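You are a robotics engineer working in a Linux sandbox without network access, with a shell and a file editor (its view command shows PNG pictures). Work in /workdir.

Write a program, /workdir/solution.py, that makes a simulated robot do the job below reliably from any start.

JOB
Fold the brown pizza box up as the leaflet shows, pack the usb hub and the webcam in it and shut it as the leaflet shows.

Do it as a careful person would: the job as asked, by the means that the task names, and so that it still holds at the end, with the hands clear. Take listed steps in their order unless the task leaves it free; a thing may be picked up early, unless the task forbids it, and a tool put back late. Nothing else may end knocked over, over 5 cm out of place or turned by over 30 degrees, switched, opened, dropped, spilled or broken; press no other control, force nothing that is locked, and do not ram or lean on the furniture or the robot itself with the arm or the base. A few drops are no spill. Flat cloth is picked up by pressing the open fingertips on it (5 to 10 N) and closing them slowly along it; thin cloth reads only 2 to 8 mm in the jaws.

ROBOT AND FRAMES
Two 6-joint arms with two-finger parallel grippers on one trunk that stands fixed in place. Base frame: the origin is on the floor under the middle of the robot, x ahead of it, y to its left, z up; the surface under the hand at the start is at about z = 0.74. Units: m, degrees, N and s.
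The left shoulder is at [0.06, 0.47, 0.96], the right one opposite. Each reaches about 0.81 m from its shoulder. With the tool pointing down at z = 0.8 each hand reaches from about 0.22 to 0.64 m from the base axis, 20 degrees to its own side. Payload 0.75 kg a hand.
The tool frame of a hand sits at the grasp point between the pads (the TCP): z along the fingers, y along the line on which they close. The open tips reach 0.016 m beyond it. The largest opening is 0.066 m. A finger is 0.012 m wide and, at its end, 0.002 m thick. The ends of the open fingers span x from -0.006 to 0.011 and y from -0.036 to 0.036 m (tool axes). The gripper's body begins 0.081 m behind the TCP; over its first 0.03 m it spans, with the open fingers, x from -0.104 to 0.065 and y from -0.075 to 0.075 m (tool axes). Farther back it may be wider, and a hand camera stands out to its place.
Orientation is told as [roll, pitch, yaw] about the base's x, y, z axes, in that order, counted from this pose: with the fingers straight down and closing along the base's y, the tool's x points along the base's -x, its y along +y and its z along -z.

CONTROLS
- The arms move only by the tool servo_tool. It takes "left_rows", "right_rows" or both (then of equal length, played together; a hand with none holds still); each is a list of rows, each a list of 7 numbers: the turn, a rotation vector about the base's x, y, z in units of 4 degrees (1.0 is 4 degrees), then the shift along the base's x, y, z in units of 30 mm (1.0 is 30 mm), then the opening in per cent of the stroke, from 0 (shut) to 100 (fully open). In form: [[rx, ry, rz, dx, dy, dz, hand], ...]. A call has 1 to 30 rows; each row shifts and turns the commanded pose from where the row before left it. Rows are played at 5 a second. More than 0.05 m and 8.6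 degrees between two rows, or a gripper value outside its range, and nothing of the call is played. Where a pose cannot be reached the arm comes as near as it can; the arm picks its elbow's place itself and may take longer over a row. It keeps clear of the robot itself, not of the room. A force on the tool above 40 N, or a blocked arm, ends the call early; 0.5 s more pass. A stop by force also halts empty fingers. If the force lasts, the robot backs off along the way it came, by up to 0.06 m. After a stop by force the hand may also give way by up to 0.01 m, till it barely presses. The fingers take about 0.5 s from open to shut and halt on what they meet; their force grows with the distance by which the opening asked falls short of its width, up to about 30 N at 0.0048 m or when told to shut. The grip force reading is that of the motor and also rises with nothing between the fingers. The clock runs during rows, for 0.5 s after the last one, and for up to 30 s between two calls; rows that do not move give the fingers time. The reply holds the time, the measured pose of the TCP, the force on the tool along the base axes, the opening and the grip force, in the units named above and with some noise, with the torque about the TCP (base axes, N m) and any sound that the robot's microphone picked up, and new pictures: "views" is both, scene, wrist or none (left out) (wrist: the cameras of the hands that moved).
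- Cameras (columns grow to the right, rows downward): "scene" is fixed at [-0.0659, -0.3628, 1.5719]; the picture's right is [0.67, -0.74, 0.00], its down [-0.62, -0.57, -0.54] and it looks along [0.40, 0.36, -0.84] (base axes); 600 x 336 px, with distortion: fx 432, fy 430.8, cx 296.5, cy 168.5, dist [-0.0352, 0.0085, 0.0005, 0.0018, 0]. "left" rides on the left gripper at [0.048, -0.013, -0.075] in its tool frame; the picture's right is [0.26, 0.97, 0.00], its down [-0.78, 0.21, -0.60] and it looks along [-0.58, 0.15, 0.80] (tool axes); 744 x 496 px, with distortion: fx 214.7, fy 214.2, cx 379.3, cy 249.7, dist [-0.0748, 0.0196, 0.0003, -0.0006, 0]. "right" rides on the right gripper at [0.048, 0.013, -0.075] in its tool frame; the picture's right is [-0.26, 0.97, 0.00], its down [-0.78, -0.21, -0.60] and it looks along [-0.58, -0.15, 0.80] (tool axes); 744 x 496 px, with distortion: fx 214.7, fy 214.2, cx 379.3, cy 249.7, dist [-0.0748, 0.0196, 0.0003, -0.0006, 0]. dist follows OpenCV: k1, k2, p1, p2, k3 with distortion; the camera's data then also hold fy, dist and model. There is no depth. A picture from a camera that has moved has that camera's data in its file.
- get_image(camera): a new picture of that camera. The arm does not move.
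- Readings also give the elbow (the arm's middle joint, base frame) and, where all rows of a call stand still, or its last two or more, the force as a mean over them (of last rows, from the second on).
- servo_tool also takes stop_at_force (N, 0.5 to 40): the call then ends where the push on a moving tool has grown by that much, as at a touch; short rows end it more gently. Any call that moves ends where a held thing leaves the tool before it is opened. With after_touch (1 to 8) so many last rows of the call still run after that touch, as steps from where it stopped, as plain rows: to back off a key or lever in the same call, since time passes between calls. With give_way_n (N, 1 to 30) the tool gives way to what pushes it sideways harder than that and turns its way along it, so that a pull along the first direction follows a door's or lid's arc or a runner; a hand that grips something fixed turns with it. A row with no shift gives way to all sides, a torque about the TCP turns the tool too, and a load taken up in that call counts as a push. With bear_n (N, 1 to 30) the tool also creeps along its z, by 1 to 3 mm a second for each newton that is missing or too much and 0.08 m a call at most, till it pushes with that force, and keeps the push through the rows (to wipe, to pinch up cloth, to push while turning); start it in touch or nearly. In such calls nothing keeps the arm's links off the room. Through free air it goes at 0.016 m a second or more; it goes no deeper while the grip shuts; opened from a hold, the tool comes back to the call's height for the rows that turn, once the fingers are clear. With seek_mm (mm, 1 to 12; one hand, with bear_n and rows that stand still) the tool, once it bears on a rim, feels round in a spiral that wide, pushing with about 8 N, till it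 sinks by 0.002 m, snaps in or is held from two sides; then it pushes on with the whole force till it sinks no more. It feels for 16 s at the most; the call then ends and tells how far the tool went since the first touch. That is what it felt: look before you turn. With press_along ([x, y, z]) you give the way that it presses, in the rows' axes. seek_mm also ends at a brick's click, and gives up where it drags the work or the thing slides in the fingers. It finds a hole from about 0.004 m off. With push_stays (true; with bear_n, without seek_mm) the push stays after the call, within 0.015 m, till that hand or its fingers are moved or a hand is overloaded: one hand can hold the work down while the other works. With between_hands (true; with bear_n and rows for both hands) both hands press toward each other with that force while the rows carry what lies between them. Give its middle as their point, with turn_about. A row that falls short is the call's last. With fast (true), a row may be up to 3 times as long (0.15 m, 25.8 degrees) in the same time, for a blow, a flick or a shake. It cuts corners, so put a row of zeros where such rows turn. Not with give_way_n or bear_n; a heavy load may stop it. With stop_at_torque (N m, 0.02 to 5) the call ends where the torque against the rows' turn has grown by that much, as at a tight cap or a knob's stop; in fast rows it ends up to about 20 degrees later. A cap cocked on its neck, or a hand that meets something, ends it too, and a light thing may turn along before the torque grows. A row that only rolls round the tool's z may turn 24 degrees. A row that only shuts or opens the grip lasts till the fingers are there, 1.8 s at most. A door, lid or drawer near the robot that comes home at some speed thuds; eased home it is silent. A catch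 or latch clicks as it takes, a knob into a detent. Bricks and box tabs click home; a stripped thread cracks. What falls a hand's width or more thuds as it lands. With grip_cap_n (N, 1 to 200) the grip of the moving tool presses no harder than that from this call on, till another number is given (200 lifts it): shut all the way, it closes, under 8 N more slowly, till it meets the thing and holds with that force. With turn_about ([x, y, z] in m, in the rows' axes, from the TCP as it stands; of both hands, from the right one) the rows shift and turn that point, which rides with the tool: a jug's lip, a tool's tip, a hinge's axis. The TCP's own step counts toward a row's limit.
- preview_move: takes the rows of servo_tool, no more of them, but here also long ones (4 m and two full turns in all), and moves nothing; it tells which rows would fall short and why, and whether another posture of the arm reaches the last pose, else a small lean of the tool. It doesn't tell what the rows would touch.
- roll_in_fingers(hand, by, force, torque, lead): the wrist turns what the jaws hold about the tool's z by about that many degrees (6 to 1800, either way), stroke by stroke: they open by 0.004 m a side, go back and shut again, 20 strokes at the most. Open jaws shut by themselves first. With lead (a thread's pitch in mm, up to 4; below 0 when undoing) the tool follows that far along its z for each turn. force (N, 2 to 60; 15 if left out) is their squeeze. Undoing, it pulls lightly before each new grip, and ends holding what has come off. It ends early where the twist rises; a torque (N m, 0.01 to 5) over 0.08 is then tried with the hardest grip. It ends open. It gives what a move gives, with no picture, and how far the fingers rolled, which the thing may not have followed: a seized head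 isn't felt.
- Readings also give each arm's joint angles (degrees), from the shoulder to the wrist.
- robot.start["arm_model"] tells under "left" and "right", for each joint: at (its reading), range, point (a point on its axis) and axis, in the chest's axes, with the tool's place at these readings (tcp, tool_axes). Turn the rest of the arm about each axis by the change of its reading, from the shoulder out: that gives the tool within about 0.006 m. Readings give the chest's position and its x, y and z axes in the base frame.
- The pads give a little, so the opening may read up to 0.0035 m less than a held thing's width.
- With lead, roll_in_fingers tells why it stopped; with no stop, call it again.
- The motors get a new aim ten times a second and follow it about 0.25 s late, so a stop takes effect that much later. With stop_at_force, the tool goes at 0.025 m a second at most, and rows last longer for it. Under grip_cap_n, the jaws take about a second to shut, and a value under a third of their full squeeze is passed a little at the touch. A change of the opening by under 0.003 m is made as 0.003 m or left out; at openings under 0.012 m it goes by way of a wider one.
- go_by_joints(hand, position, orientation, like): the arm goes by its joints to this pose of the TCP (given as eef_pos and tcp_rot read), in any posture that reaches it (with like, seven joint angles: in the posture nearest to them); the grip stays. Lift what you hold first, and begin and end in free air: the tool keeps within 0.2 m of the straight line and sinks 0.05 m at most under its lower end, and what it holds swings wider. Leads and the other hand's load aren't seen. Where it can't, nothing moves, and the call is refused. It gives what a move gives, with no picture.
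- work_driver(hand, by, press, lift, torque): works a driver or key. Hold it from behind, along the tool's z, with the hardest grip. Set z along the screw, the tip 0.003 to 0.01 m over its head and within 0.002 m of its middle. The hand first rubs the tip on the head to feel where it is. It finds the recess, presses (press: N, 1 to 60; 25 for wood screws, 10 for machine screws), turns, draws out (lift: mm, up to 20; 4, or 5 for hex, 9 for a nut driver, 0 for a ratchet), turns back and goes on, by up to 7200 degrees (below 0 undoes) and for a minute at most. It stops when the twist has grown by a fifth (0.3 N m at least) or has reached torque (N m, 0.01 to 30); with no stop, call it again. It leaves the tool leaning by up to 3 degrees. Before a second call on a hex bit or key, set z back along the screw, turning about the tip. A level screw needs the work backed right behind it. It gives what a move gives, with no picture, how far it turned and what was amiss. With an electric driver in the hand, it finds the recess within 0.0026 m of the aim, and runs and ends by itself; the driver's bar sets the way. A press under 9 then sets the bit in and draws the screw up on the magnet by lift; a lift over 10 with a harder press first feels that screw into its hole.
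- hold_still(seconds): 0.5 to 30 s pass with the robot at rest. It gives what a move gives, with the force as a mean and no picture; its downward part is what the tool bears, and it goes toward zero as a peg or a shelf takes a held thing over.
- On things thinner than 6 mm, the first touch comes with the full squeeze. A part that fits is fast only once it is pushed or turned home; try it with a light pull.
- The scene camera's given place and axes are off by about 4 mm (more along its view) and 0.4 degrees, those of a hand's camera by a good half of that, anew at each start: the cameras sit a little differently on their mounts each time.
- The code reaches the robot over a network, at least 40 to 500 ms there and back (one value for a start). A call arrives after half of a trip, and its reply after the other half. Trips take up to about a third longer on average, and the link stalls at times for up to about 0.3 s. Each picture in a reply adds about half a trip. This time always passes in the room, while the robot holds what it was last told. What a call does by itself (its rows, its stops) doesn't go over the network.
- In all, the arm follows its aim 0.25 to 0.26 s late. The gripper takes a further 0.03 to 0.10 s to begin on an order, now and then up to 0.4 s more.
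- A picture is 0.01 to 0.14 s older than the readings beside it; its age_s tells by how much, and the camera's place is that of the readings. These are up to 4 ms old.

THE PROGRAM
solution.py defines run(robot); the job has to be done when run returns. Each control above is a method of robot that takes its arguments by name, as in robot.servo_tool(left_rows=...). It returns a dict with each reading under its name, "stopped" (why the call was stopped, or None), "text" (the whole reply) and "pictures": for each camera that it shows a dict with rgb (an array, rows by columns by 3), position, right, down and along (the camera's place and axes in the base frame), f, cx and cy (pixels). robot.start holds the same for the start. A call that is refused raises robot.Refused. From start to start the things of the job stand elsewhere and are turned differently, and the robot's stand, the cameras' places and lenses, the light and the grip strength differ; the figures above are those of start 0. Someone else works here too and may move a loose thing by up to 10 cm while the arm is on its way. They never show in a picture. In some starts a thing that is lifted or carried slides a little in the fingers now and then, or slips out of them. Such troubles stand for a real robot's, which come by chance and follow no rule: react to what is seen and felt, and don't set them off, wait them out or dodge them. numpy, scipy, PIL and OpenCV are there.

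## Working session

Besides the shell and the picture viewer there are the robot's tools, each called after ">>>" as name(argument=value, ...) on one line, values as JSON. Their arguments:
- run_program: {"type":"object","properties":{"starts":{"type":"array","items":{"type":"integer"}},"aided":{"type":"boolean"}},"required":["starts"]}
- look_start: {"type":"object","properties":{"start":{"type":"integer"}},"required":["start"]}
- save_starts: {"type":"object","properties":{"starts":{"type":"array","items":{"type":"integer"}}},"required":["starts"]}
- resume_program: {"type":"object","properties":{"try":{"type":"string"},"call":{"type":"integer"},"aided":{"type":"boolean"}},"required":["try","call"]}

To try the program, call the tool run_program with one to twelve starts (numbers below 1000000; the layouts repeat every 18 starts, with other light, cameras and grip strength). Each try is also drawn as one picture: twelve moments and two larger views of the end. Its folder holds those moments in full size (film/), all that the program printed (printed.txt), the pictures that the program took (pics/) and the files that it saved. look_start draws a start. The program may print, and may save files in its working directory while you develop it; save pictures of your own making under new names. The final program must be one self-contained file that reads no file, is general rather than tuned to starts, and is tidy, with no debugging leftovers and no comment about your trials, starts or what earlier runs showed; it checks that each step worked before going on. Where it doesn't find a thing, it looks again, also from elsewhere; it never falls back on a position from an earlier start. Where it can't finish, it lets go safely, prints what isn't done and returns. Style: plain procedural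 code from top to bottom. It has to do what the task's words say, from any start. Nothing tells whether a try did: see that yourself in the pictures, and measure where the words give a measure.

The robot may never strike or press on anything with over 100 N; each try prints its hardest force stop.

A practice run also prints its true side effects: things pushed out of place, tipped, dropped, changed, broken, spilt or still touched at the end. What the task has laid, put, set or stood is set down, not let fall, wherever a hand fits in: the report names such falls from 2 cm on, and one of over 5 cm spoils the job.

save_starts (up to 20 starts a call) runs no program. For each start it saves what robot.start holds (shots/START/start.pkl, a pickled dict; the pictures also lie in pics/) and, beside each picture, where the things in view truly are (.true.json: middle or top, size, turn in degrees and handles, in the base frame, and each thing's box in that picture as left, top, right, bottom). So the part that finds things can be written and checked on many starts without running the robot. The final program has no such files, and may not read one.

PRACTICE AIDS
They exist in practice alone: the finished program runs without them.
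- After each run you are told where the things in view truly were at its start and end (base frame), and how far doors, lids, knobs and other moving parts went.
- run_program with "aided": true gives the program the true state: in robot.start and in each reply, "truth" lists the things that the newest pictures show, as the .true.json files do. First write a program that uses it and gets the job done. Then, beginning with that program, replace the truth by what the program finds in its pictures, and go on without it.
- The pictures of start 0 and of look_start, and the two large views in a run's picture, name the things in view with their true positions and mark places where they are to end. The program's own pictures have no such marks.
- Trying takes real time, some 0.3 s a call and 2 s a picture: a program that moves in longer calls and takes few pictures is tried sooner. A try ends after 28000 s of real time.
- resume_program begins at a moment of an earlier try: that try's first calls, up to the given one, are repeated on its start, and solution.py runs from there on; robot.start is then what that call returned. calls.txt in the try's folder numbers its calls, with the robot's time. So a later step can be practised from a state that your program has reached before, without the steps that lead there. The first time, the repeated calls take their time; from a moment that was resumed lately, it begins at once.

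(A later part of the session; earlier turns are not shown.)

```bash
cd /workdir/dev; cat move.py steps.py
```

```text
FRICTION = np.radians([0.15, 0.72, 0.32, 0.18, 0.25, 0.18])
STIFFNESS = np.array([50.0, 230.0, 200.0, 40.0, 150.0, 30.0])
TIP = np.array([0.004, 0.0, 0.016])
STROKE = 0.066


class Trouble(Exception):
    """A step could not be done."""


class Robot:
    """The link to the robot, its last reply, and for each hand what it was last told."""
    link, reply = None, None
    arms, command, aim, way, bias, grip, force = {}, {}, {}, {}, {}, {}, {}


def read_pose(hand, reply):
    return np.array(reply[hand + '_eef_pos'], float), from_angles(*reply[hand + '_tcp_rot'])


def read_joints(hand, reply):
    return Robot.arms[hand].solve(*read_pose(hand, reply), np.radians(reply[hand + '_joint angles'])[JOINTS])[0]


def connect(robot):
    Robot.link, Robot.reply = robot, robot.start
    for hand in HANDS:
        Robot.arms[hand] = Arm(robot.start, hand)
        Robot.grip[hand] = min(100.0, 100 * robot.start[hand + '_gripper_width'] / STROKE)
        Robot.bias[hand] = np.zeros(6)
        resync(hand)


def resync(hand):
    Robot.command[hand] = read_pose(hand, Robot.reply)
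    Robot.aim[hand] = read_joints(hand, Robot.reply)
    Robot.way[hand], Robot.force[hand] = np.zeros(6), np.zeros(3)


def tip_now(hand):
    """The point between the fingertips' ends and the tool's axes, as they truly are."""
    p, R, _ = true_tool(hand, read_joints(hand, Robot.reply))
    return p + R @ TIP, R


def joints_for(hand, tip, R, q):
    """Joint readings near q that truly put the fingertips at this pose, and how far (m) they miss it."""
    arm, e = Robot.arms[hand], World.x[ERRORS[hand]]
    stand = from_rotvec(e[6:9])
    p = arm.points[1] + stand.T @ (tip - R @ TIP - arm.points[1] - e[9:12] - e[21:24])
    q, miss = arm.solve(p, stand.T @ from_rotvec(-e[18:21]) @ R, q + e[:6])
    return q - e[:6], miss


def aimed_tip(hand):
    p, R, _ = true_tool(hand, Robot.aim[hand])
    return p + R @ TIP, R


def commands_along(hand, path):
    """Poses to command for a list of (joints, force on the work, opening); each joint is led by its friction and its load."""
    arm, poses = Robot.arms[hand], []
    for q, force, grip in path:
        Robot.way[hand] = np.clip(Robot.way[hand] + (q - Robot.aim[hand]) / np.radians(0.15), -1, 1)
        load = arm.forward(q)[2][:3].T @ force / STIFFNESS
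        poses.append((*arm.forward(q + Robot.way[hand] * FRICTION - Robot.bias[hand] + load)[:2], grip))
        Robot.aim[hand], Robot.force[hand], Robot.grip[hand] = q, force, grip
    return poses


def row_to(hand, p, R, grip):
    """The row that takes the commanded pose toward this one, as far as one row may."""
    shift, swing = p - Robot.command[hand][0], rotvec(R @ Robot.command[hand][1].T)
    share = 1 / max(1, np.linalg.norm(shift) / 0.048, np.linalg.norm(swing) / 0.147)
    Robot.command[hand] = Robot.command[hand][0] + share * shift, from_rotvec(share * swing) @ Robot.command[hand][1]
    return [float(v) for v in (*np.degrees(share * swing) / 4, *share * shift / 0.03, grip)]


def play(hand, path, views=None, **options):
    """Plays a path. It goes on where only the card has left the jaws; any other stop is trouble."""
    poses = commands_along(hand, path)
    while poses:
        count = math.ceil(len(poses) / math.ceil(len(poses) / 30))
        call = {hand + '_rows': [row_to(hand, *target) for target in poses[:count]]}
        if views and count == len(poses):
            call['views'] = views
        Robot.reply = Robot.link.servo_tool(**call, **options)
        trace({hand: path}, call)
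        stop = Robot.reply['stopped'] or ''
        if 'left the tool' in stop:
            Robot.command[hand] = read_pose(hand, Robot.reply)
            count = max(1, min(int(re.search(r'row (\d+)', stop)[1]) - 1, len(poses) - 1))
        elif stop or 'out of reach' in Robot.reply['text']:
            resync(hand)
            raise Trouble('a move was cut short: %s' % (stop or 'out of reach'))
        poses = poses[count:]


def line(hand, stations, speed=0.06):
    """A path through stations: dicts with any of tip, axes, force, grip, rows and speed.

    Its stretches are straight; those to a station with 'swing' are straight in the joints."""
    q, force, grip = Robot.aim[hand], Robot.force[hand], Robot.grip[hand]
    p, R, _ = true_tool(hand, q)
    tip, path = p + R @ TIP, []
    for station in stations:
        to_R = station.get('axes', R)
        to_tip = np.array(station.get('tip', tip), float) - station.get('back', 0) * to_R[:, 2] + station.get('shift', 0)
        to_force, grip = np.array(station.get('force', force), float), station.get('grip', grip)
        swing = rotvec(to_R @ R.T)
        if station.get('swing'):
            goal = posture_for(hand, to_tip, to_R)
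            if goal is None:
                raise Trouble('the %s hand cannot reach %s' % (hand, np.round(to_tip, 3)))
            count = math.ceil(max(np.linalg.norm(to_tip - tip) / 0.03, np.linalg.norm(swing) / 0.11, np.abs(goal - q).max() / 0.13, 1))
            path += [(q + (goal - q) * k / count, to_force, grip) for k in range(1, count + 1)]
            q = goal
        else:
            length = max(np.linalg.norm(to_tip - tip), 0.2 * np.linalg.norm(swing))
            count = max(station.get('rows', 1), math.ceil(length / station.get('speed', speed) * 5))
            for t in np.arange(1, count + 1) / count:
                q, miss = joints_for(hand, tip + t * (to_tip - tip), from_rotvec(t * swing) @ R, q)
                if miss > 0.002 or q[4] < math.radians(8):
                    raise Trouble('the %s hand cannot reach %s' % (hand, np.round(to_tip, 3)))
                path.append((q, force + t * (to_force - force), grip))
        tip, R, force = to_tip, to_R, to_force
    return path


def go(hand, stations, speed=0.06, **options):
    play(hand, line(hand, stations, speed), **options)


def posture_for(hand, tip, R):
    """Joint readings for a pose with the elbow up and the wrist bent the usual way, or None."""
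    arm = Robot.arms[hand]
    wrist = tip - 0.216 * R[:, 2] - arm.points[1]
    q = np.array([math.atan2(wrist[1], wrist[0]) * arm.axes[0, 2], 0.4, 1.7, 0.0, 0.0, 0.0])
    for _ in range(8):
        _, _, J, points = arm.forward(q)
        levers = np.cross(J[3:, :3].T, points[4] - points[:3]).T
        q[:3] += np.clip(np.linalg.lstsq(levers, wrist + arm.points[1] - points[4], rcond=None)[0], -0.4, 0.4)
    _, straight, J, _ = arm.forward(q)
    local = straight.T @ R
    sense = np.sign(J[3:, 3:].T @ straight).T
    roll, bend, twist = Rot.from_matrix(local).as_euler('ZYZ')
    q[3:] = roll * sense[2, 0], bend * sense[1, 1], twist * sense[2, 2]
    q, miss = joints_for(hand, tip, R, np.clip(q, arm.limits[:, 0], arm.limits[:, 1]))
    return q if miss < 0.001 and q[4] > math.radians(12) else None


def learn_bias(hand):
    """After a free move, takes what the joints lack of their aim into the next commands."""
    Robot.bias[hand] = Robot.bias[hand] + (read_joints(hand, Robot.reply) - Robot.aim[hand])
    Robot.aim[hand] = read_joints(hand, Robot.reply)


def settle(hand, station, within=0.0015, tries=2):
    """Corrects a hand in free air till its fingertips are at this station."""
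    for _ in range(tries):
        learn_bias(hand)
        if np.linalg.norm(tip_now(hand)[0] - station['tip'] + station.get('back', 0) * station['axes'][:, 2]) < within:
            return
        go(hand, [station])
    learn_bias(hand)


def look(*cameras, reaches=(16, 10, 6, 4, 3, 3)):
    """Takes new pictures, where the last reply has none, and fits the estimate to them."""
    views = []
    for name in cameras:
        if name not in Robot.reply.get('pictures', {}):
            Robot.reply = dict(Robot.reply, pictures=dict(Robot.reply.get('pictures', {}), **Robot.link.get_image(camera=name)['pictures']))
        if name in HANDS:
            rest = slice(ERRORS[name].start + 18, ERRORS[name].stop)
            doubt(rest, HAND_SPREAD[18:], 0)
        views.append(prepare(name, Robot.reply))
    result = fit(views, reaches)
    shown(views, result)
    return views


def axes_of(pointing, camera_side):
    """Tool axes with the fingers along pointing and the hand's camera toward camera_side."""
    z = np.asarray(pointing, float) / np.linalg.norm(pointing)
    y = np.cross(z, camera_side)
    y /= np.linalg.norm(y)
    return np.array([np.cross(y, z), y, z]).T


def box_axes():
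    return turn((0, 0, 1), World.x[2])


def at(x, y, z):
    """A point given in mm from the middle of the box's floor on the table, in the base frame."""
    return np.array([World.x[0], World.x[1], TABLE]) + box_axes() @ (x, y, z) / 1000


def pose(x, y, z, lean=(0, 0), mount=(0, -1), finger=None, gap=66, **more):
    """A station in the box's frame: mm, degrees of lean toward X and Y, and the side of the hand's mount.

    With finger, the place is that of the fingertip on that side, at an opening of gap mm."""
    B = box_axes()
    R = axes_of(-B @ (*np.tan(np.radians(lean)), 1), -B @ (*mount, 0))
    tip = at(x, y, z)
    if finger is not None:
        tip = tip - np.sign(R[:, 1] @ B @ (*finger, 0)) * R[:, 1] * gap / 2000
    if 'force' in more:
        more['force'] = B @ more['force']
    return dict(tip=tip, axes=R, **more)


NO_FORCE = np.zeros(3)
SIDE = {'left': 1, 'right': -1}
PARK = {'left': ((0.30, 0.36, 0.95), (0.4, -1, 0)), 'right': ((0.32, -0.25, 0.95), (0.4, 1, 0))}


def approach(hand, station, grip, back=0.07, **options):
    """Swings a hand to a place on the line of this station's fingers, short of it."""
    go(hand, [dict(station, swing=True, back=back, grip=grip, force=NO_FORCE)], **options)
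    learn_bias(hand)


def withdraw(hand, back=0.08, **options):
    go(hand, [dict(force=NO_FORCE, rows=2), dict(back=0.015, speed=0.05), dict(back=back - 0.015)], 0.12, **options)
    learn_bias(hand)


def park(hand):
    tip, mount = PARK[hand]
    approach(hand, dict(tip=tip, axes=axes_of((0, 0, -1), -np.array(mount))), 100, back=0)


def press_for(hand, force):
    """The downward push to command so that a hand which bears on something feels this force."""
    return float(np.clip(0.75 * (force - Robot.reply[hand + '_contact_force'][2]), -10, 8) - Robot.force[hand][2])


def hold_down(hand, x, y, lean, force=22, grip=90):
    """Presses the blank onto the table with both fingertips."""
    def spot():
        return pose(x, y, 4.5, (0, lean), (0, -1 if hand == 'left' else 1))
    approach(hand, spot(), grip, views='wrist')
    peek(hand)
    go(hand, [dict(spot(), back=0.012, speed=0.1), spot(), dict(force=(0, 0, -12), rows=3)], 0.04)
    go(hand, [dict(force=(0, 0, -press_for(hand, force)), rows=2)])


def slide(hand, goal):
    """Slides the blank to this x, y and yaw with a hand that holds it down."""
    (tip, R), press, start = aimed_tip(hand), Robot.force[hand], World.x[BOX].copy()
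    change = np.asarray(goal) - start
    way = np.r_[change[:2], 0] / max(np.linalg.norm(change[:2]), 0.01)
    stations = []
    for t in (0.02, 0.25, 0.5, 0.75, 1):
        swing, middle = turn((0, 0, 1), t * change[2]), np.r_[start[:2], 0]
        stations.append(dict(tip=middle + np.r_[t * change[:2], 0] + swing @ (tip - middle), axes=swing @ R, force=press + 5 * way))
    go(hand, stations + [dict(force=press, rows=2)], 0.05, views='wrist')
    World.x[BOX] = goal
    peek(hand)
    go(hand, [dict(force=(0, 0, -press_for(hand, 20)), rows=2)])


def shift_blank(*goal):
    hold_down('left', 0, 45, 10, 20)
    slide('left', goal)
    withdraw('left')


def straddle(hand, anchor, out, tilt, gap, **more):
    """A station with the inner fingertip at anchor and the hand leaning away from the outer one."""
    t = math.radians(tilt)
    across = math.cos(t) * out + (0, 0, math.sin(t))
    pointing = math.sin(t) * out - (0, 0, math.cos(t))
    side = np.cross((0, 0, 1), out)
    return dict(tip=anchor + across * gap / 2000, axes=axes_of(pointing, side * np.sign(side @ (-0.6, SIDE[hand], 0))), **more)


def opening(hand):
    return Robot.reply[hand + '_gripper_width'] * 1000


def inner_tip(hand, out):
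    tip, R = tip_now(hand)
    return tip - R[:, 1] * np.sign(R[:, 1] @ out) * opening(hand) / 2000


def edge_in_jaws(width, inboard, angle, tilt):
    """The gap (mm) at which the outer pad meets a panel's edge, and how far up the pad that is."""
    a, t = np.radians(angle - tilt), math.radians(tilt)
    across = width * np.cos(a) + 1.5 * np.sin(a) + inboard * math.cos(t) - 1.5 * math.sin(t)
    up = width * np.sin(a) - 1.5 * np.cos(a) - inboard * math.sin(t) - 1.5 * math.cos(t)
    return across - 0.08 * up, up


def roll_plan(width, inboard, rest, top, most):
    """Tilts and gaps that turn a panel up: its edge sticks to the outer pad till it is steep enough to slide."""
    height, plan = edge_in_jaws(width, inboard, rest, -3)[1], []
    for tilt in np.linspace(-3, top, round((top + 3) / 5) + 1):
        angles = tilt + np.arange(0, 86.0)
        gaps, heights = edge_in_jaws(width, inboard, angles, tilt)
        k = np.searchsorted(heights[:62], height)
        plan.append((tilt, gaps[k if k < 62 else -1]))
    if k > 52:
        angles = top + np.arange(86, most + 1.0 - top)
        angle = math.radians(angles[edge_in_jaws(width, inboard, angles, top)[0] > -2][-1])
        plan.append((top, (1.5 + inboard * math.sin(angle) + 1.5 * math.cos(angle)) / math.sin(angle - math.radians(top))))
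    return [(t0 + (t1 - t0) * k / n, g0 + (g1 - g0) * k / n) for (t0, g0), (t1, g1) in zip(plan, plan[1:])
            for n in [max(1, math.ceil((g0 - g1) / 5))] for k in range(1, n + 1)]


# A crease's place for the strokes, the way to the panel's edge, the panel's width and how far it can be folded over.
CREASES = {'side+': ((81.5, 60), (1, 0), 51, 150), 'side-': ((-81.5, 60), (-1, 0), 51, 150), 'flap': ((0, 286.2), (0, 1), 42.3, 170),
           'wing+': ((77, 225), (1, 0), 43, 170), 'wing-': ((-77, 225), (-1, 0), 43, 170), 'inner': ((0, -139.3), (0, -1), 48.7, 90)}


def pry(hand, hinge, inboard, top, hold, home):
    """One stroke: the inner fingertip pins the card by a crease, the outer one nips the panel beyond, and the hand rolls.

    Before it lets go, the inner fingertip draws the crease back toward home."""
    place, way, width, most = CREASES[hinge]
    crease, out, rest = at(*place, 3), box_axes() @ (*way, 0), fold(hinge)
    anchor = crease - inboard / 1000 * out

    def station(tilt, gap, **more):
        return straddle(hand, anchor + out * max(tilt, 0) * 0.0001, out, tilt, gap, **more)
    stations = [station(-3, 66, back=0.012 + width / 1000 * math.sin(math.radians(rest)), speed=0.1)]
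    if rest < 5:
        go(hand, stations)
        stations = []
        learn_bias(hand)
    for _ in range(3):
        go(hand, stations + [station(-3, 66, back=0.008, speed=0.08), station(-3, 66, speed=0.04), dict(force=(0, 0, -12), rows=3)])
        landed = (crease - inner_tip(hand, out)) @ out * 1000
        print('     landed %.1f of %.1f' % (landed, inboard))
        if abs(landed - inboard) < 4.5:
            break
        anchor = anchor + 0.0008 * (landed - inboard) * out
        stations = [dict(force=NO_FORCE, rows=2), dict(back=0.008)]
    meet, press = edge_in_jaws(width, landed, rest, -3)[0], press_for(hand, 19 if rest < 15 else 17)
    print('     felt %.0f press %.0f' % (Robot.reply[hand + '_contact_force'][2], press))
    stations = [dict(force=(0, 0, -press))] + [station(-3, gap, grip=(gap - 1) / 0.66) for gap in np.arange(meet, 63.5, 6)[::-1]]
    grip = meet - 4
    if rest < 15:
        go(hand, stations, grip_cap_n=200)
        go(hand, [dict(grip=(meet - 8) / 0.66), dict(rows=2)], grip_cap_n=8)
        stations, grip = [], opening(hand) - 1.5
        print('     meet %.1f opening %.1f' % (meet, opening(hand)))
        landed += min(0, opening(hand) + 2.5 - meet)
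    else:
        stations.append(dict(grip=grip / 0.66))
    if rest < 5:
        go(hand, [station(tilt, opening(hand)) for tilt in np.linspace(0, top, 7)] + [dict(rows=2)], 0.12)
    else:
        plan = roll_plan(width, landed, rest, top, most)
        for tilt, gap in plan + plan[-1:]:
            stations.append(station(tilt, gap, grip=grip / 0.66))
            grip = gap - 4.5 if gap - 4.5 < grip - 3 else grip
        go(hand, stations + [dict(rows=2)], 0.12, grip_cap_n=200)
    if hold:
        go(hand, [dict(force=(0, 0, -press_for(hand, 25)), rows=2)])
        Robot.reply = Robot.link.hold_still(seconds=hold); spy(hand, hinge)
    gaps = np.linspace(opening(hand), 66, 2 + int((66 - opening(hand)) / 8))
    stations = [station(top, gap, grip=last / 0.66, force=(0, 0, 4 - press)) for gap, last in zip([*gaps[1:], 66], gaps)]
    stations += [station(tilt, 66) for tilt in np.linspace(top, 0, 5)[1:]]
    draw = (home - crease) * (1, 1, 0)
    if np.linalg.norm(draw) > 0.004:
        stations.append(dict(shift=draw, force=4 * draw / np.linalg.norm(draw) + (0, 0, 4 - press), speed=0.06))
    go(hand, stations + [dict(force=NO_FORCE, rows=2), dict(back=0.012), dict(back=0.058, speed=0.1)], 0.16, grip_cap_n=200, views='wrist')


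def stand_up(hand, hinge, goal, hold=0):
    """Folds a panel up from the table, stroke by stroke, till it stays at this angle."""
    place, way, width, most = CREASES[hinge]
    out = box_axes() @ (*way, 0)
    approach(hand, straddle(hand, at(*place, 3) - 0.01 * out, out, -3, 66), 100, views='wrist')
    peek(hand)
    home = at(*place, 3) + 0.006 * out
    for _ in range(9):
        rest = fold(hinge)
        if rest > goal:
            return
        inboard = 8.5 if rest < 5 else min(60 - width * math.cos(math.radians(rest)), 27 if most < 160 else 0.85 * width)
        top = (27 if hinge == 'inner' else 24) if rest < 5 else 46 if inboard < 30 else 38
        last = rest > 40
        pry(hand, hinge, inboard, top, hold * last, home)
        peek(hand, **{hinge: 88 if last else 10 if rest < 5 else 30 if rest < 20 else 45 if rest < 35 else 68})
    raise Trouble('a panel does not stay up')


def side_station(s, angle, below, push=(0, 0), **more):
    """The left hand's outer fingertip so many mm below the edge of a side wall; push is along the wall and square to it."""
    a = math.radians(angle)
    along, square = np.array([s * math.cos(a), 0, math.sin(a)]), np.array([-s * math.sin(a), 0, math.cos(a)])
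    tip = (s * 81.5, 55, 1.5) + 51 * along - 1.5 * square - below * (along if angle > 90 else np.array([0, 0, 1]))
    return pose(*tip, (0, 0), (0, 1), (s, 0), force=push[1] * square - push[0] * along, **more)


def raise_side(s):
    hinge = 'side+' if s > 0 else 'side-'
    rest = fold(hinge)
    below = min(51 * math.sin(math.radians(rest)) - 0.5, 12)
    start = side_station(s, rest, below, shift=box_axes() @ (0.008 * s, 0, 0))
    approach('left', start, 100, back=0.06, views='wrist')
    peek('left')
    start = side_station(s, rest, below, shift=box_axes() @ (0.006 * s, 0, 0))
    go('left', [dict(start, back=0.01, speed=0.08), start, dict(force=(0, 0, -3 * (rest < 4)), rows=2)], 0.03)
    touch = side_station(s, rest, below, (5, -2 * (rest < 4)), rows=4)
    go('left', [touch, dict(rows=2)], 0.03, views='wrist'); peek('left')
    arc = [side_station(s, a, np.interp(a, (50, 85), (below, 12)), (np.interp(a, (30, 70), (5, 0)), np.interp(a, (rest, rest + 12), (0, 2.5))))
           for a in np.arange(rest + 3, 150, 5)]
    go('left', arc[:5], 0.03, views='wrist'); peek('left')
    if fold(hinge) < rest + 10:
        go('left', [dict(force=NO_FORCE, shift=box_axes() @ (0.006 * s, 0, 0)), dict(back=0.04)])
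        return False
    go('left', arc[5:12], 0.04, views='wrist'); peek('left')
    go('left', arc[12:] + [side_station(s, 150, 12, (0, 8), rows=3)], 0.05, views='wrist'); peek('left')
    Robot.reply = Robot.link.hold_still(seconds=20); spy('left', hinge)
    go('left', [side_station(s, a, 12) for a in range(145, 60, -10)] + [dict(back=0.04)], 0.06, views='wrist')
    learn_bias('left')
    peek('left', **{hinge: 88})
    return True


def ear_station(ear, angle, radius=44, **more):
    """The outer fingertip low down on its arc round an ear's crease; toward the end the jaws shut and the hand leans inward."""
    s, e = (1 if '+' in ear else -1), (1 if ear[0] == 'b' else -1)
    a, b = math.radians(87), math.radians(angle)
    up, inward, onward = np.array([s * math.cos(a), 0, math.sin(a)]), np.array([-s * math.sin(a), 0, math.cos(a)]), np.array([0, e, 0])
    behind = math.sin(b) * onward - math.cos(b) * inward
    tip = (s * 81.5, e * 78.1, 1.5) + 14 * up + radius * (math.cos(b) * onward + math.sin(b) * inward) + (2 + 5 * math.sin(b)) * behind
    gap, lean = float(np.interp(angle, (0, 80, 102, 130), (66, 28, 28, 0))), float(np.interp(angle, (110, 160), (0, 24)))
    return pose(*tip, (-s * lean, 28 * e), (0, -e), (s, 0), gap, grip=gap / 0.66, **more)


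def tuck_ear(hand, ear, most=162):
    """Pushes an ear round its crease and far beyond square, for it springs back; then sets its side wall upright again."""
    s, e = (1 if '+' in ear else -1), (1 if ear[0] == 'b' else -1)
    start = fold(ear) - 18
    approach(hand, ear_station(ear, start), 100, back=0.06, views='wrist')
    peek(hand)
    arc = [ear_station(ear, angle) for angle in [*np.arange(start, most, 11), most]]
    go(hand, arc + [dict(rows=2)], 0.06, views='wrist'); peek(hand)
    stations = [ear_station(ear, angle) for angle in range(most - 15, 55, -15)] + [dict(back=0.06)]
    nudge = [pose(s * x, e * 50, z, (0, 28 * e), (0, -e), (s, 0), 50, grip=50 / 0.66) for x, z in ((100, 65), (100, 36), (79, 36), (94, 36), (94, 70))]
    go(hand, stations + nudge, 0.08, views='wrist')
    learn_bias(hand)
    peek(hand, **{ear: 83})


def on_chain(front, curl, radius):
    """A point (Y, Z) on the outer face of the inner wall, for a front wall and a roll folded by these angles."""
    f, m, c = np.radians([front, front + curl / 2, front + curl])
    return (np.array([-81.5, 1.5]) + 51.1 * np.array([-math.cos(f), math.sin(f)]) + 6.7 * np.array([-math.cos(m), math.sin(m)])
            + radius * np.array([-math.cos(c), math.sin(c)]) - 1.5 * np.array([math.sin(c), math.cos(c)]))


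def front_station(point, lean, gap, finger, **more):
    """The right hand with its near (-1) or far (+1) fingertip at a point (Y, Z) before the front wall."""
    return pose(10, *point, (0, -lean), (1, 0), (0, finger), gap, grip=gap / 0.66, **more)


def raise_front():
    """Lifts the front wall, with its roll in line, on the ramp of the near finger's pad."""
    curl, ramp = fold('top') + fold('inner'), np.array([-math.sin(math.radians(35)), math.cos(math.radians(35))])
    edge = on_chain(fold('front'), curl, 48.7)
    slack = (edge[1] - 2.5) / ramp[1]
    start = front_station(edge - slack * ramp - (10, 0), 30, 46, -1)
    approach('right', start, start['grip'], back=0.03)
    path = [front_station(on_chain(f, curl + 0.3 * f, 48.7) - slack * ramp + (2, 0), 30, 46, -1) for f in range(0, 81, 8)]
    go('right', [start] + path, 0.05, views='wrist')
    peek('right', front=80, top=15, inner=15)
    go('right', path[:4:-1] + [dict(shift=box_axes() @ (0, -0.025, 0)), dict(back=0.03)], 0.08, views='wrist')
    learn_bias('right')
    peek('right', front=40, top=4, inner=10)


def roll_station(curl, front):
    """The far fingertip on the inner wall, and from a curl of 60 degrees on the near one behind the front wall."""
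    point, lean = on_chain(front, curl, 30), float(np.interp(curl, (60, 100, 150), (35, 22, 0)))
    behind = np.interp(curl, (50, 85, 130), (-96, -86, -84))
    return front_station(point, lean, (point[0] - behind) / math.cos(math.radians(lean)), 1)


def roll_front():
    """The far fingertip rolls the inner wall over and down, while the near finger backs the front wall."""
    front, curl = fold('front'), fold('top') + fold('inner')
    start = front_station(on_chain(front, curl, 30) - (22, 0), 35, 0, 1)
    approach('right', start, 0, back=0.04)
    stations = [start] + [front_station(on_chain(front + t * (86 - front), curl + t * (40 - curl), 30), 35, 0, 1) for t in np.linspace(0, 1, 7)[:-1]]
    for curl in range(40, 181, 10):
        stations.append(roll_station(curl, np.interp(curl, (110, 150), (85, 90))))
        if curl in (60, 80, 100, 130, 160):
            go('right', stations, 0.05, views='wrist'); peek('right', 'left'); stations = []
    go('right', stations + [dict(grip=0), dict(rows=3)], 0.04, views='wrist'); peek('right', 'left')
    go('right', [dict(grip=50), dict(back=0.07)], 0.08, views='wrist')
    learn_bias('right')
    peek('right', front=90, top=90, inner=90)
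```

```bash
cd /workdir/dev; cat t9.py tb.py tmp.py dry.py build.sh model.py
```

```text
def step(name):
    if name == 'far':
        stand_up('left', 'side+', 85, 20)
    if name == 'near':
        shift_blank(0.387, 0.095, 3)
        stand_up('left', 'side-', 85, 20)
    if name == 'hold':
        hold_down('left', -15, 55, 42)
        slide('left', (0.355, 0.095, -3))
    if name == 'ears':
        tuck_ear('right', 'fear+'); tuck_ear('right', 'fear-')
    if name in globals():
        globals()[name]()
    if name == 'lift':
        stand_up('right', 'inner', 2)
    if name == 'raise':
        raise_front()
    if name == 'roll':
        roll_front()
    checkpoint(name)

def rest(robot):
    Dbg.quiet = True
    for name in STEPS.split():
        step(name)
STEPS = 'far2 near2'

def spy(hand, hinge):
    if hasattr(Dbg, 'dry'): return
    Robot.link.get_image(camera=hand)
    print('   spy w %.1f gf %.0f Fz %.0f' % (opening(hand), Robot.reply[hand + '_gripper_force'], Robot.reply[hand + '_contact_force'][2]), Dbg.truth.get(hinge))

def far2():
    hold_down('right', -20, -55, -38)
    slide('right', (0.345, 0.095, -3))
    if not raise_side(1):
        pry('left', 'side+', 8.5, 24, 0, at(81.5, 60, 3)); peek('left', **{'side+': 8})
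        raise_side(1)

def near2():
    withdraw('right', 0.03)
    hold_down('right', 15, -55, -38)
    slide('right', (0.378, 0.095, 2))
    if not raise_side(-1):
        pry('left', 'side-', 8.5, 24, 0, at(-81.5, 60, 3)); peek('left', **{'side-': 8})
        raise_side(-1)

def begin(robot):
    Dbg.start = robot.start
    connect(Counted(robot))
    for c in ('scene', 'left', 'right'):
        learn_white(c, robot.start['pictures'][c])
    for h in HANDS:
        seat_camera(prepare(h, robot.start), robot.start[h + '_gripper_width'])
    find_blank([prepare('scene', robot.start)])
    look('scene', reaches=(8, 5, 3, 3))
    for h in HANDS:
        look(h, reaches=(36, 30, 24, 16, 10, 6, 4, 3, 3))

def peek(*hands, **expected):
    loosen(BOX, (0.002, 0.002, 1))
    for h in hands:
        if h not in Robot.reply.get('pictures', {}):
            Robot.reply = dict(Robot.reply, pictures=dict(Robot.reply.get('pictures', {}), **Robot.link.get_image(camera=h)['pictures']))
    t = Dbg.truth
    for k in HINGES:
        if k in t: doubt(slot(k), 1, t[k])
    if 'box' in t and (np.hypot(*(World.x[:2] - t['box'][:2])) > 0.006 or abs(World.x[2] - t['box'][3]) > 2):
        doubt(BOX, (0.002, 0.002, 1), (*t['box'][:2], t['box'][3]))
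    look(*hands)
    checkpoint(str(Dbg.n), quiet=True)

def run(robot):
    try:
        if BLOB:
            rest(robot, **restore(robot, BLOB))
        else:
            main(robot)
    except Trouble as e:
        print('TROUBLE', e)
    except Exception:
        import traceback; print(traceback.format_exc())
    dump()

def told(out):
    tip, R = tip_now('left'); o = R[:, 1] * np.sign(R[:, 1] @ out)
    print('     inner', fmt(in_box(inner_tip('left', out))), 'tilt %.1f' % math.degrees(math.asin(o[2])), 'gf', Robot.reply['left_gripper_force'])
from dry import *
import sys, base64
use('steps.py','t9.py')
class L:
    def hold_still(self, seconds): return Robot.reply
st=pickle.load(open('/workdir/'+sys.argv[1],'rb'))
dry_start(12,st['world']['x'][:3]); Robot.link=L(); Robot.arms={h: Arm(st['start'], h) for h in HANDS}
World.x=st['world']['x'].copy()
for k,v in st['robot'].items(): setattr(Robot,k,v)
lib.press_for=lambda h,f:f*0.7
import io,contextlib
o=io.StringIO()
with contextlib.redirect_stdout(o):
    try: lib.rest(None)
    except Trouble as e: print('TROUBLE',e); import traceback; print(traceback.format_exc()[-700:])
print('\n'.join(l for l in o.getvalue().split('\n') if not l.startswith('     ')))
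"""Kinematic dry run: reach and clearances."""
from lib import *
from scipy.spatial import cKDTree
import sys
def box_pts(x0,x1,y0,y1,z0,z1,step=8):
    g=np.stack(np.meshgrid(*[np.linspace(a,b,max(2,int((b-a)/step)+2)) for a,b in((x0,x1),(y0,y1),(z0,z1))],indexing='ij'),-1)
    m=np.ones(g.shape[:3],bool); m[1:-1,1:-1,1:-1]=False; return g[m]
BODY=np.vstack([box_pts(-20,20,-72,72,-97,-77),box_pts(-40,10,-17,17,-132,-97),box_pts(-118,-40,-22,22,-136,-95),box_pts(40,65,-26,26,-91,-69),box_pts(-25,25,-25,25,-225,-132)])
def finger_pts(w):
    out=[]
    for z in np.r_[16:-53:-3]:
        d=16-z; x0,x1=-0.8-0.36*d,9+(0.21*d if d<35 else 7.3+0.38*(d-35)); y0,y1=0.08*d,1+0.42*d if d<60 else 26
        out+= [(x,y,z) for x in np.linspace(x0,x1,4) for y in (y0,y1)]
    out=np.vstack([out,box_pts(-20,20,0,24,-77,-55)]); out[:,1]+=w/2
    return np.vstack([out,out*(1,-1,1)])
def cloud(hand,q,grip):
    p,R,_=true_tool(hand,q); pts=Robot.arms[hand].forward(q)[3]
    f=p+finger_pts(grip*0.66)/1000@R.T; b=p+BODY/1000@R.T
    arm=np.vstack([pts[2]+(pts[4]-pts[2])*t+0.028*np.r_[np.eye(3),-np.eye(3)] for t in np.linspace(0,1,14)])
    return f,b,arm
GRID=[np.array([(x,y,0) for x in np.arange(-135,135,4) for y in np.arange(-192,330,4)])/1000][0]; GL=label_at(GRID[:,:2])
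def box_cloud():
    Rs,ps=frames_now(); k=GL>=0
    return np.einsum('nij,nj->ni',Rs[GL[k]],GRID[k])+ps[GL[k]],GL[k]
class Dry:
    worst={}; verbose=False; q={}; leaf=0.505; trail=[]
def note(key,val,extra=''):
    if val<Dry.worst.get(key,(9,))[0]: Dry.worst[key]=(val,extra)
def play(hand,path,views=None,**opt):
    paths={hand:path}
    n=max(len(p) for p in paths.values()); bc,bl=box_cloud(); tree=cKDTree(bc)
    for i in range(n):
        for h,p in paths.items():
            q,force,grip=p[min(i,len(p)-1)]; Robot.aim[h],Robot.force[h],Robot.grip[h]=q,force,grip
        C={h:cloud(h,Robot.aim[h],Robot.grip[h]) for h in HANDS}
        AL,AR=np.vstack(C['left']),np.vstack(C['right']); dd,ii=cKDTree(AL).query(AR); note('hands',dd.min(),'at'+fmt(in_box(AR[dd.argmin()]),0)+' '+list(paths)[0][0]+fmt(in_box(aimed_tip(list(paths)[0])[0]),0))
        for h in paths:
            f,b,a=C[h]; al=np.vstack(C[h]); q=Robot.aim[h]; tp=fmt(in_box(aimed_tip(h)[0]),0)
            note('table',np.vstack([b,a])[:,2].min()-TABLE,h[0]+tp)
            note('platform',np.maximum(al[:,0]-0.177,al[:,2]-0.835).min(),h[0]+tp)
            k=(al[:,2]<1.02)&(al[:,1]>-0.22)&(al[:,1]<0.48)
            if k.any(): note('leaflet',((Dry.leaf+(al[k,2]-TABLE)*0.727-al[k,0])*0.81).min(),h[0]+tp)
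            dd,ii=tree.query(np.vstack([b,a])); note('body-box',dd.min(),h[0]+tp+NAMES[bl[ii[dd.argmin()]]])
            note('bend',q[4]*180/math.pi/1000,h[0]+tp); note('elbow',q[2]*180/math.pi/1000,h[0]+tp)
            note('limit',np.minimum(q-Robot.arms[h].limits[:,0],Robot.arms[h].limits[:,1]-q).min()*180/math.pi/1000,h[0]+tp+fmt(np.degrees(q),0))
            if Dry.verbose and i==n-1: print('   ',h,tp,fmt(np.degrees(q),0))
    Dry.trail.append({h:(Robot.aim[h],Robot.grip[h]) for h in HANDS}|{'x':World.x.copy()})
    for h in HANDS: Robot.reply[h+'_gripper_width']=Robot.grip[h]*0.00066
    Robot.reply['clock']=Robot.reply.get('clock',0)+n*0.2+0.7; Dbg.n+=1+n//30
def read_joints(hand,reply): return Robot.aim.get(hand,np.radians(reply[hand+'_joint angles'])[JOINTS])
def checkpoint(name,**more):
    print('%-8s'%name,' '.join('%s %.0f%s'%(k,v*1000,' ['+e+']' if v<{'bend':0.015,'elbow':0.02,'limit':0.005}.get(k,0.012) else '') for k,(v,e) in Dry.worst.items()),'calls',Dbg.n); Dry.worst={}
def peek(*a,**folds):
    for k,v in folds.items(): World.x[slot(k)]=v
def look(*a,**k): return []
def dry_start(s=12,box=None):
    Robot.aim.clear(); d=offline(s); Robot.reply=dict(d); Dbg.n=0; Dry.worst={}; Dry.trail=[]; Dbg.dry=True
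    b=truth(s)['brown pizza box']; World.x[:3]=box if box is not None else (*b['centre'][:2],b['yaw'])
def draw(states,name='/workdir/my/a.png',k=1100):
    rows=[]
    for st in states:
        World.x=st['x']; bc,bl=box_cloud(); C={h:np.vstack(cloud(h,*st[h])) for h in HANDS}; row=[]
        for ax,ay,oy in(((0,-1,0),(1,0,0),0.5),((0,-1,0),(0,0,1),0.88),((1,0,0),(0,0,1),0.88)):
            im=np.full((400,560,3),255,np.uint8)
            for P,col in((bc,(60,120,190)),(C['left'],(200,0,0)),(C['right'],(0,130,0))):
                Q=(P-at(0,40,0))@box_axes(); u=(280+Q@ax*k).astype(int); v=(400*oy-Q@ay*k).astype(int); ok=(u>0)&(u<559)&(v>0)&(v<399); im[v[ok],u[ok]]=col; im[v[ok]+1,u[ok]]=col
            cv2.rectangle(im,(0,0),(559,399),(0,0,0)); row.append(im)
        rows.append(np.hstack(row))
    cv2.imwrite(name,np.vstack(rows))
import lib
for _k in ('play','read_joints','checkpoint','peek','look'): setattr(lib,_k,globals()[_k])
def use(*files):
    for f in files: exec(compile(open('/workdir/dev/'+f).read(),f,'exec'),lib.__dict__)
    for _k in ('play','read_joints','checkpoint','peek','look'): setattr(lib,_k,globals()[_k])
lib.tip_now=lib.aimed_tip; lib.told=lambda *a:None; lib.begin=lambda r:None
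#!/bin/bash
# build.sh files...   (CP=runs/x/cp_name.pkl embeds a checkpoint)
cd /workdir/dev; cat model.py arm.py see.py move.py "$@" > ../solution.py
if [ -n "$CP" ]; then python3 -c "
import base64,pickle,sys
b=open('/workdir/$CP','rb').read(); open('/workdir/solution.py','a').write('\nBLOB = %r\n' % base64.b64encode(b).decode()); print('resume at call', pickle.loads(b)['n'])"
else echo "BLOB = None" >> ../solution.py; fi
python3 -c "import ast;ast.parse(open('/workdir/solution.py').read())"
import math
import re
import numpy as np
import cv2
from scipy.spatial.transform import Rotation as Rot

TABLE = 0.74
CARD = 0.003


def mirrored(half):
    return half + [(-x, y) for x, y in half[::-1]]


def make_panels():
    """Panel: parent, a point of its crease, the crease's axis and its outline, in mm on the flat blank."""
    panels = {'base': (None, (0, 0), (1, 0), mirrored([(81.5, -81.5), (81.5, 81.5)]))}
    panels['front'] = ('base', (0, -81.5), (-1, 0), mirrored([(82, -133.5), (82, -81.5)]))
    panels['top'] = ('front', (0, -132.6), (-1, 0), mirrored([(78.5, -139.3), (78.5, -133.5)]))
    panels['inner'] = ('top', (0, -139.3), (-1, 0),
                       mirrored([(27, -188), (28.5, -191), (60, -191), (61.5, -188), (75, -188), (78.5, -139.3)]))
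    panels['back'] = ('base', (0, 81.5), (1, 0), mirrored([(82, 81.5), (82, 133.5)]))
    panels['lid'] = ('back', (0, 132.6), (1, 0), mirrored([(77.3, 133.5), (77.3, 286.2)]))
    panels['flap'] = ('lid', (0, 286.2), (1, 0), mirrored([(72, 286.2), (60.5, 328.5)]))
    for tag, s in (('+', 1), ('-', -1)):
        def flip(points):
            return [(s * x, y) for x, y in points][::s]
        panels['side' + tag] = ('base', (81.5 * s, 0), (0, -s), flip([(81.5, -78.3), (132.5, -78.3), (132.5, 78.3), (81.5, 78.3)]))
        panels['fear' + tag] = ('side' + tag, (0, -78.1), (-1, 0),
                                flip([(84.7, -138.3), (120, -138.3), (130.5, -119), (130.5, -78.3), (84.7, -78.3)]))
        panels['bear' + tag] = ('side' + tag, (0, 78.1), (1, 0),
                                flip([(84.7, 78.3), (130.5, 78.3), (130.5, 117.5), (120.5, 136.5), (84.7, 136.5)]))
        panels['wing' + tag] = ('lid', (77 * s, 0), (0, -s),
                                flip([(77.3, 139.3), (80, 139.5), (94, 146), (107.5, 161), (120, 187), (120, 263.5), (77.3, 280)]))
    return panels


PANELS = make_panels()
NAMES = list(PANELS)
HINGES = NAMES[1:]
SLOTS = [[(x0, -77.6), (x0, -73), (x1, -73), (x1, -77.6)] for x0, x1 in ((26.3, 62.7), (-62.7, -26.3))]


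def flat_labels():
    """A map of the flat blank in half millimetres that holds each panel's index, else -1."""
    labels = np.full((1100, 600), -1, np.int32)
    shapes = [(i, PANELS[n][3]) for i, n in enumerate(NAMES)] + [(-1, s) for s in SLOTS]
    for i, outline in shapes:
        cv2.fillPoly(labels, [np.round((np.array(outline) + (150, 200)) * 2).astype(np.int32)], i)
    return labels


LABELS = flat_labels()


def label_at(xy):
    col = np.clip(np.round(xy[..., 0] * 2000 + 300), 0, 599).astype(int)
    row = np.clip(np.round(xy[..., 1] * 2000 + 400), 0, 1099).astype(int)
    return LABELS[row, col]


def edge_samples(step=5.0):
    """Points along all outlines: panel, place, direction, and the panel across the crease (or -1)."""
    rows = []
    shapes = [(i, PANELS[n][3]) for i, n in enumerate(NAMES)] + [(0, s if s[0][0] < s[2][0] else s[::-1]) for s in SLOTS]
    for i, outline in shapes:
        for a, b in zip(np.array(outline, float), np.roll(np.array(outline, float), -1, 0)):
            length = np.linalg.norm(b - a)
            if length < 8:
                continue
            n = max(1, int((length - 4) / step))
            for t in 2 + (np.arange(n) + 0.5) / n * (length - 4):
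                rows.append([i, *(a + (b - a) * t / length) / 1000, *(b - a) / length])
    rows = np.array(rows)
    panel, place, along = rows[:, 0].astype(int), rows[:, 1:3], rows[:, 3:5]
    across = label_at(place + 0.001 * np.c_[along[:, 1], -along[:, 0]])
    joined = [k >= 0 and (PANELS[NAMES[k]][0] == NAMES[i] or PANELS[NAMES[i]][0] == NAMES[k]) for i, k in zip(panel, across)]
    return panel, place, along, np.where(joined, across, -1)


E_PANEL, E_PLACE, E_ALONG, E_ACROSS = edge_samples()


def turn(axis, degrees):
    axis = np.asarray(axis, float)
    return Rot.from_rotvec(axis / np.linalg.norm(axis) * math.radians(degrees)).as_matrix()


def panel_frames(box, angles):
    """For each panel the turn and shift that take its flat mid-plane to its place in the base frame."""
    frames = {'base': (turn((0, 0, 1), box[2]), np.array([box[0], box[1], TABLE + CARD / 2]))}
    for name in HINGES:
        parent, point, axis, _ = PANELS[name]
        R, p = frames[parent]
        fold = turn((*axis, 0), angles[name])
        point = np.array([*point, 0]) / 1000
        frames[name] = (R @ fold, p + R @ (point - fold @ point))
    return np.array([frames[n][0] for n in NAMES]), np.array([frames[n][1] for n in NAMES])


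def cast(frames, origin, rays):
    """The first panel that each ray meets, and after how many ray lengths."""
    Rs, ps = frames
    o = np.einsum('kji,kj->ki', Rs, origin - ps)
    d = np.einsum('kji,nj->kni', Rs, rays)
    t = -o[:, 2:3] / np.where(np.abs(d[..., 2]) < 1e-9, 1e-9, d[..., 2])
    hit = (label_at(o[:, None, :2] + t[..., None] * d[..., :2]) == np.arange(len(Rs))[:, None]) & (t > 0)
    t = np.where(hit, t, np.inf)
    return np.where(hit.any(0), t.argmin(0), -1), t.min(0)


def project(cam, points):
    d = np.asarray(points, float) - cam['position']
    z = d @ cam['along']
    x, y = d @ cam['right'] / np.maximum(z, 1e-4), d @ cam['down'] / np.maximum(z, 1e-4)
    k1, k2, p1, p2, k3 = cam['dist']
    r2 = np.minimum(x * x + y * y, 9)
    s = 1 + r2 * (k1 + r2 * (k2 + r2 * k3))
    u = x * s + 2 * p1 * x * y + p2 * (r2 + 2 * x * x)
    v = y * s + 2 * p2 * x * y + p1 * (r2 + 2 * y * y)
    uv = np.stack([cam['f'] * u + cam['cx'], cam['fy'] * v + cam['cy']], -1)
    return np.where(((z < 0.005) | (r2 >= 9))[..., None], -1e4, uv)


def rays_of(cam, uv):
    K = np.array([[cam['f'], 0, cam['cx']], [0, cam['fy'], cam['cy']], [0, 0, 1.0]])
    xy = cv2.undistortPointsIter(np.asarray(uv, float).reshape(-1, 1, 2), K, np.asarray(cam['dist'], float), None, None,
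                                 (cv2.TERM_CRITERIA_COUNT, 12, 0)).reshape(-1, 2)
    return xy[:, :1] * cam['right'] + xy[:, 1:] * cam['down'] + cam['along']
```

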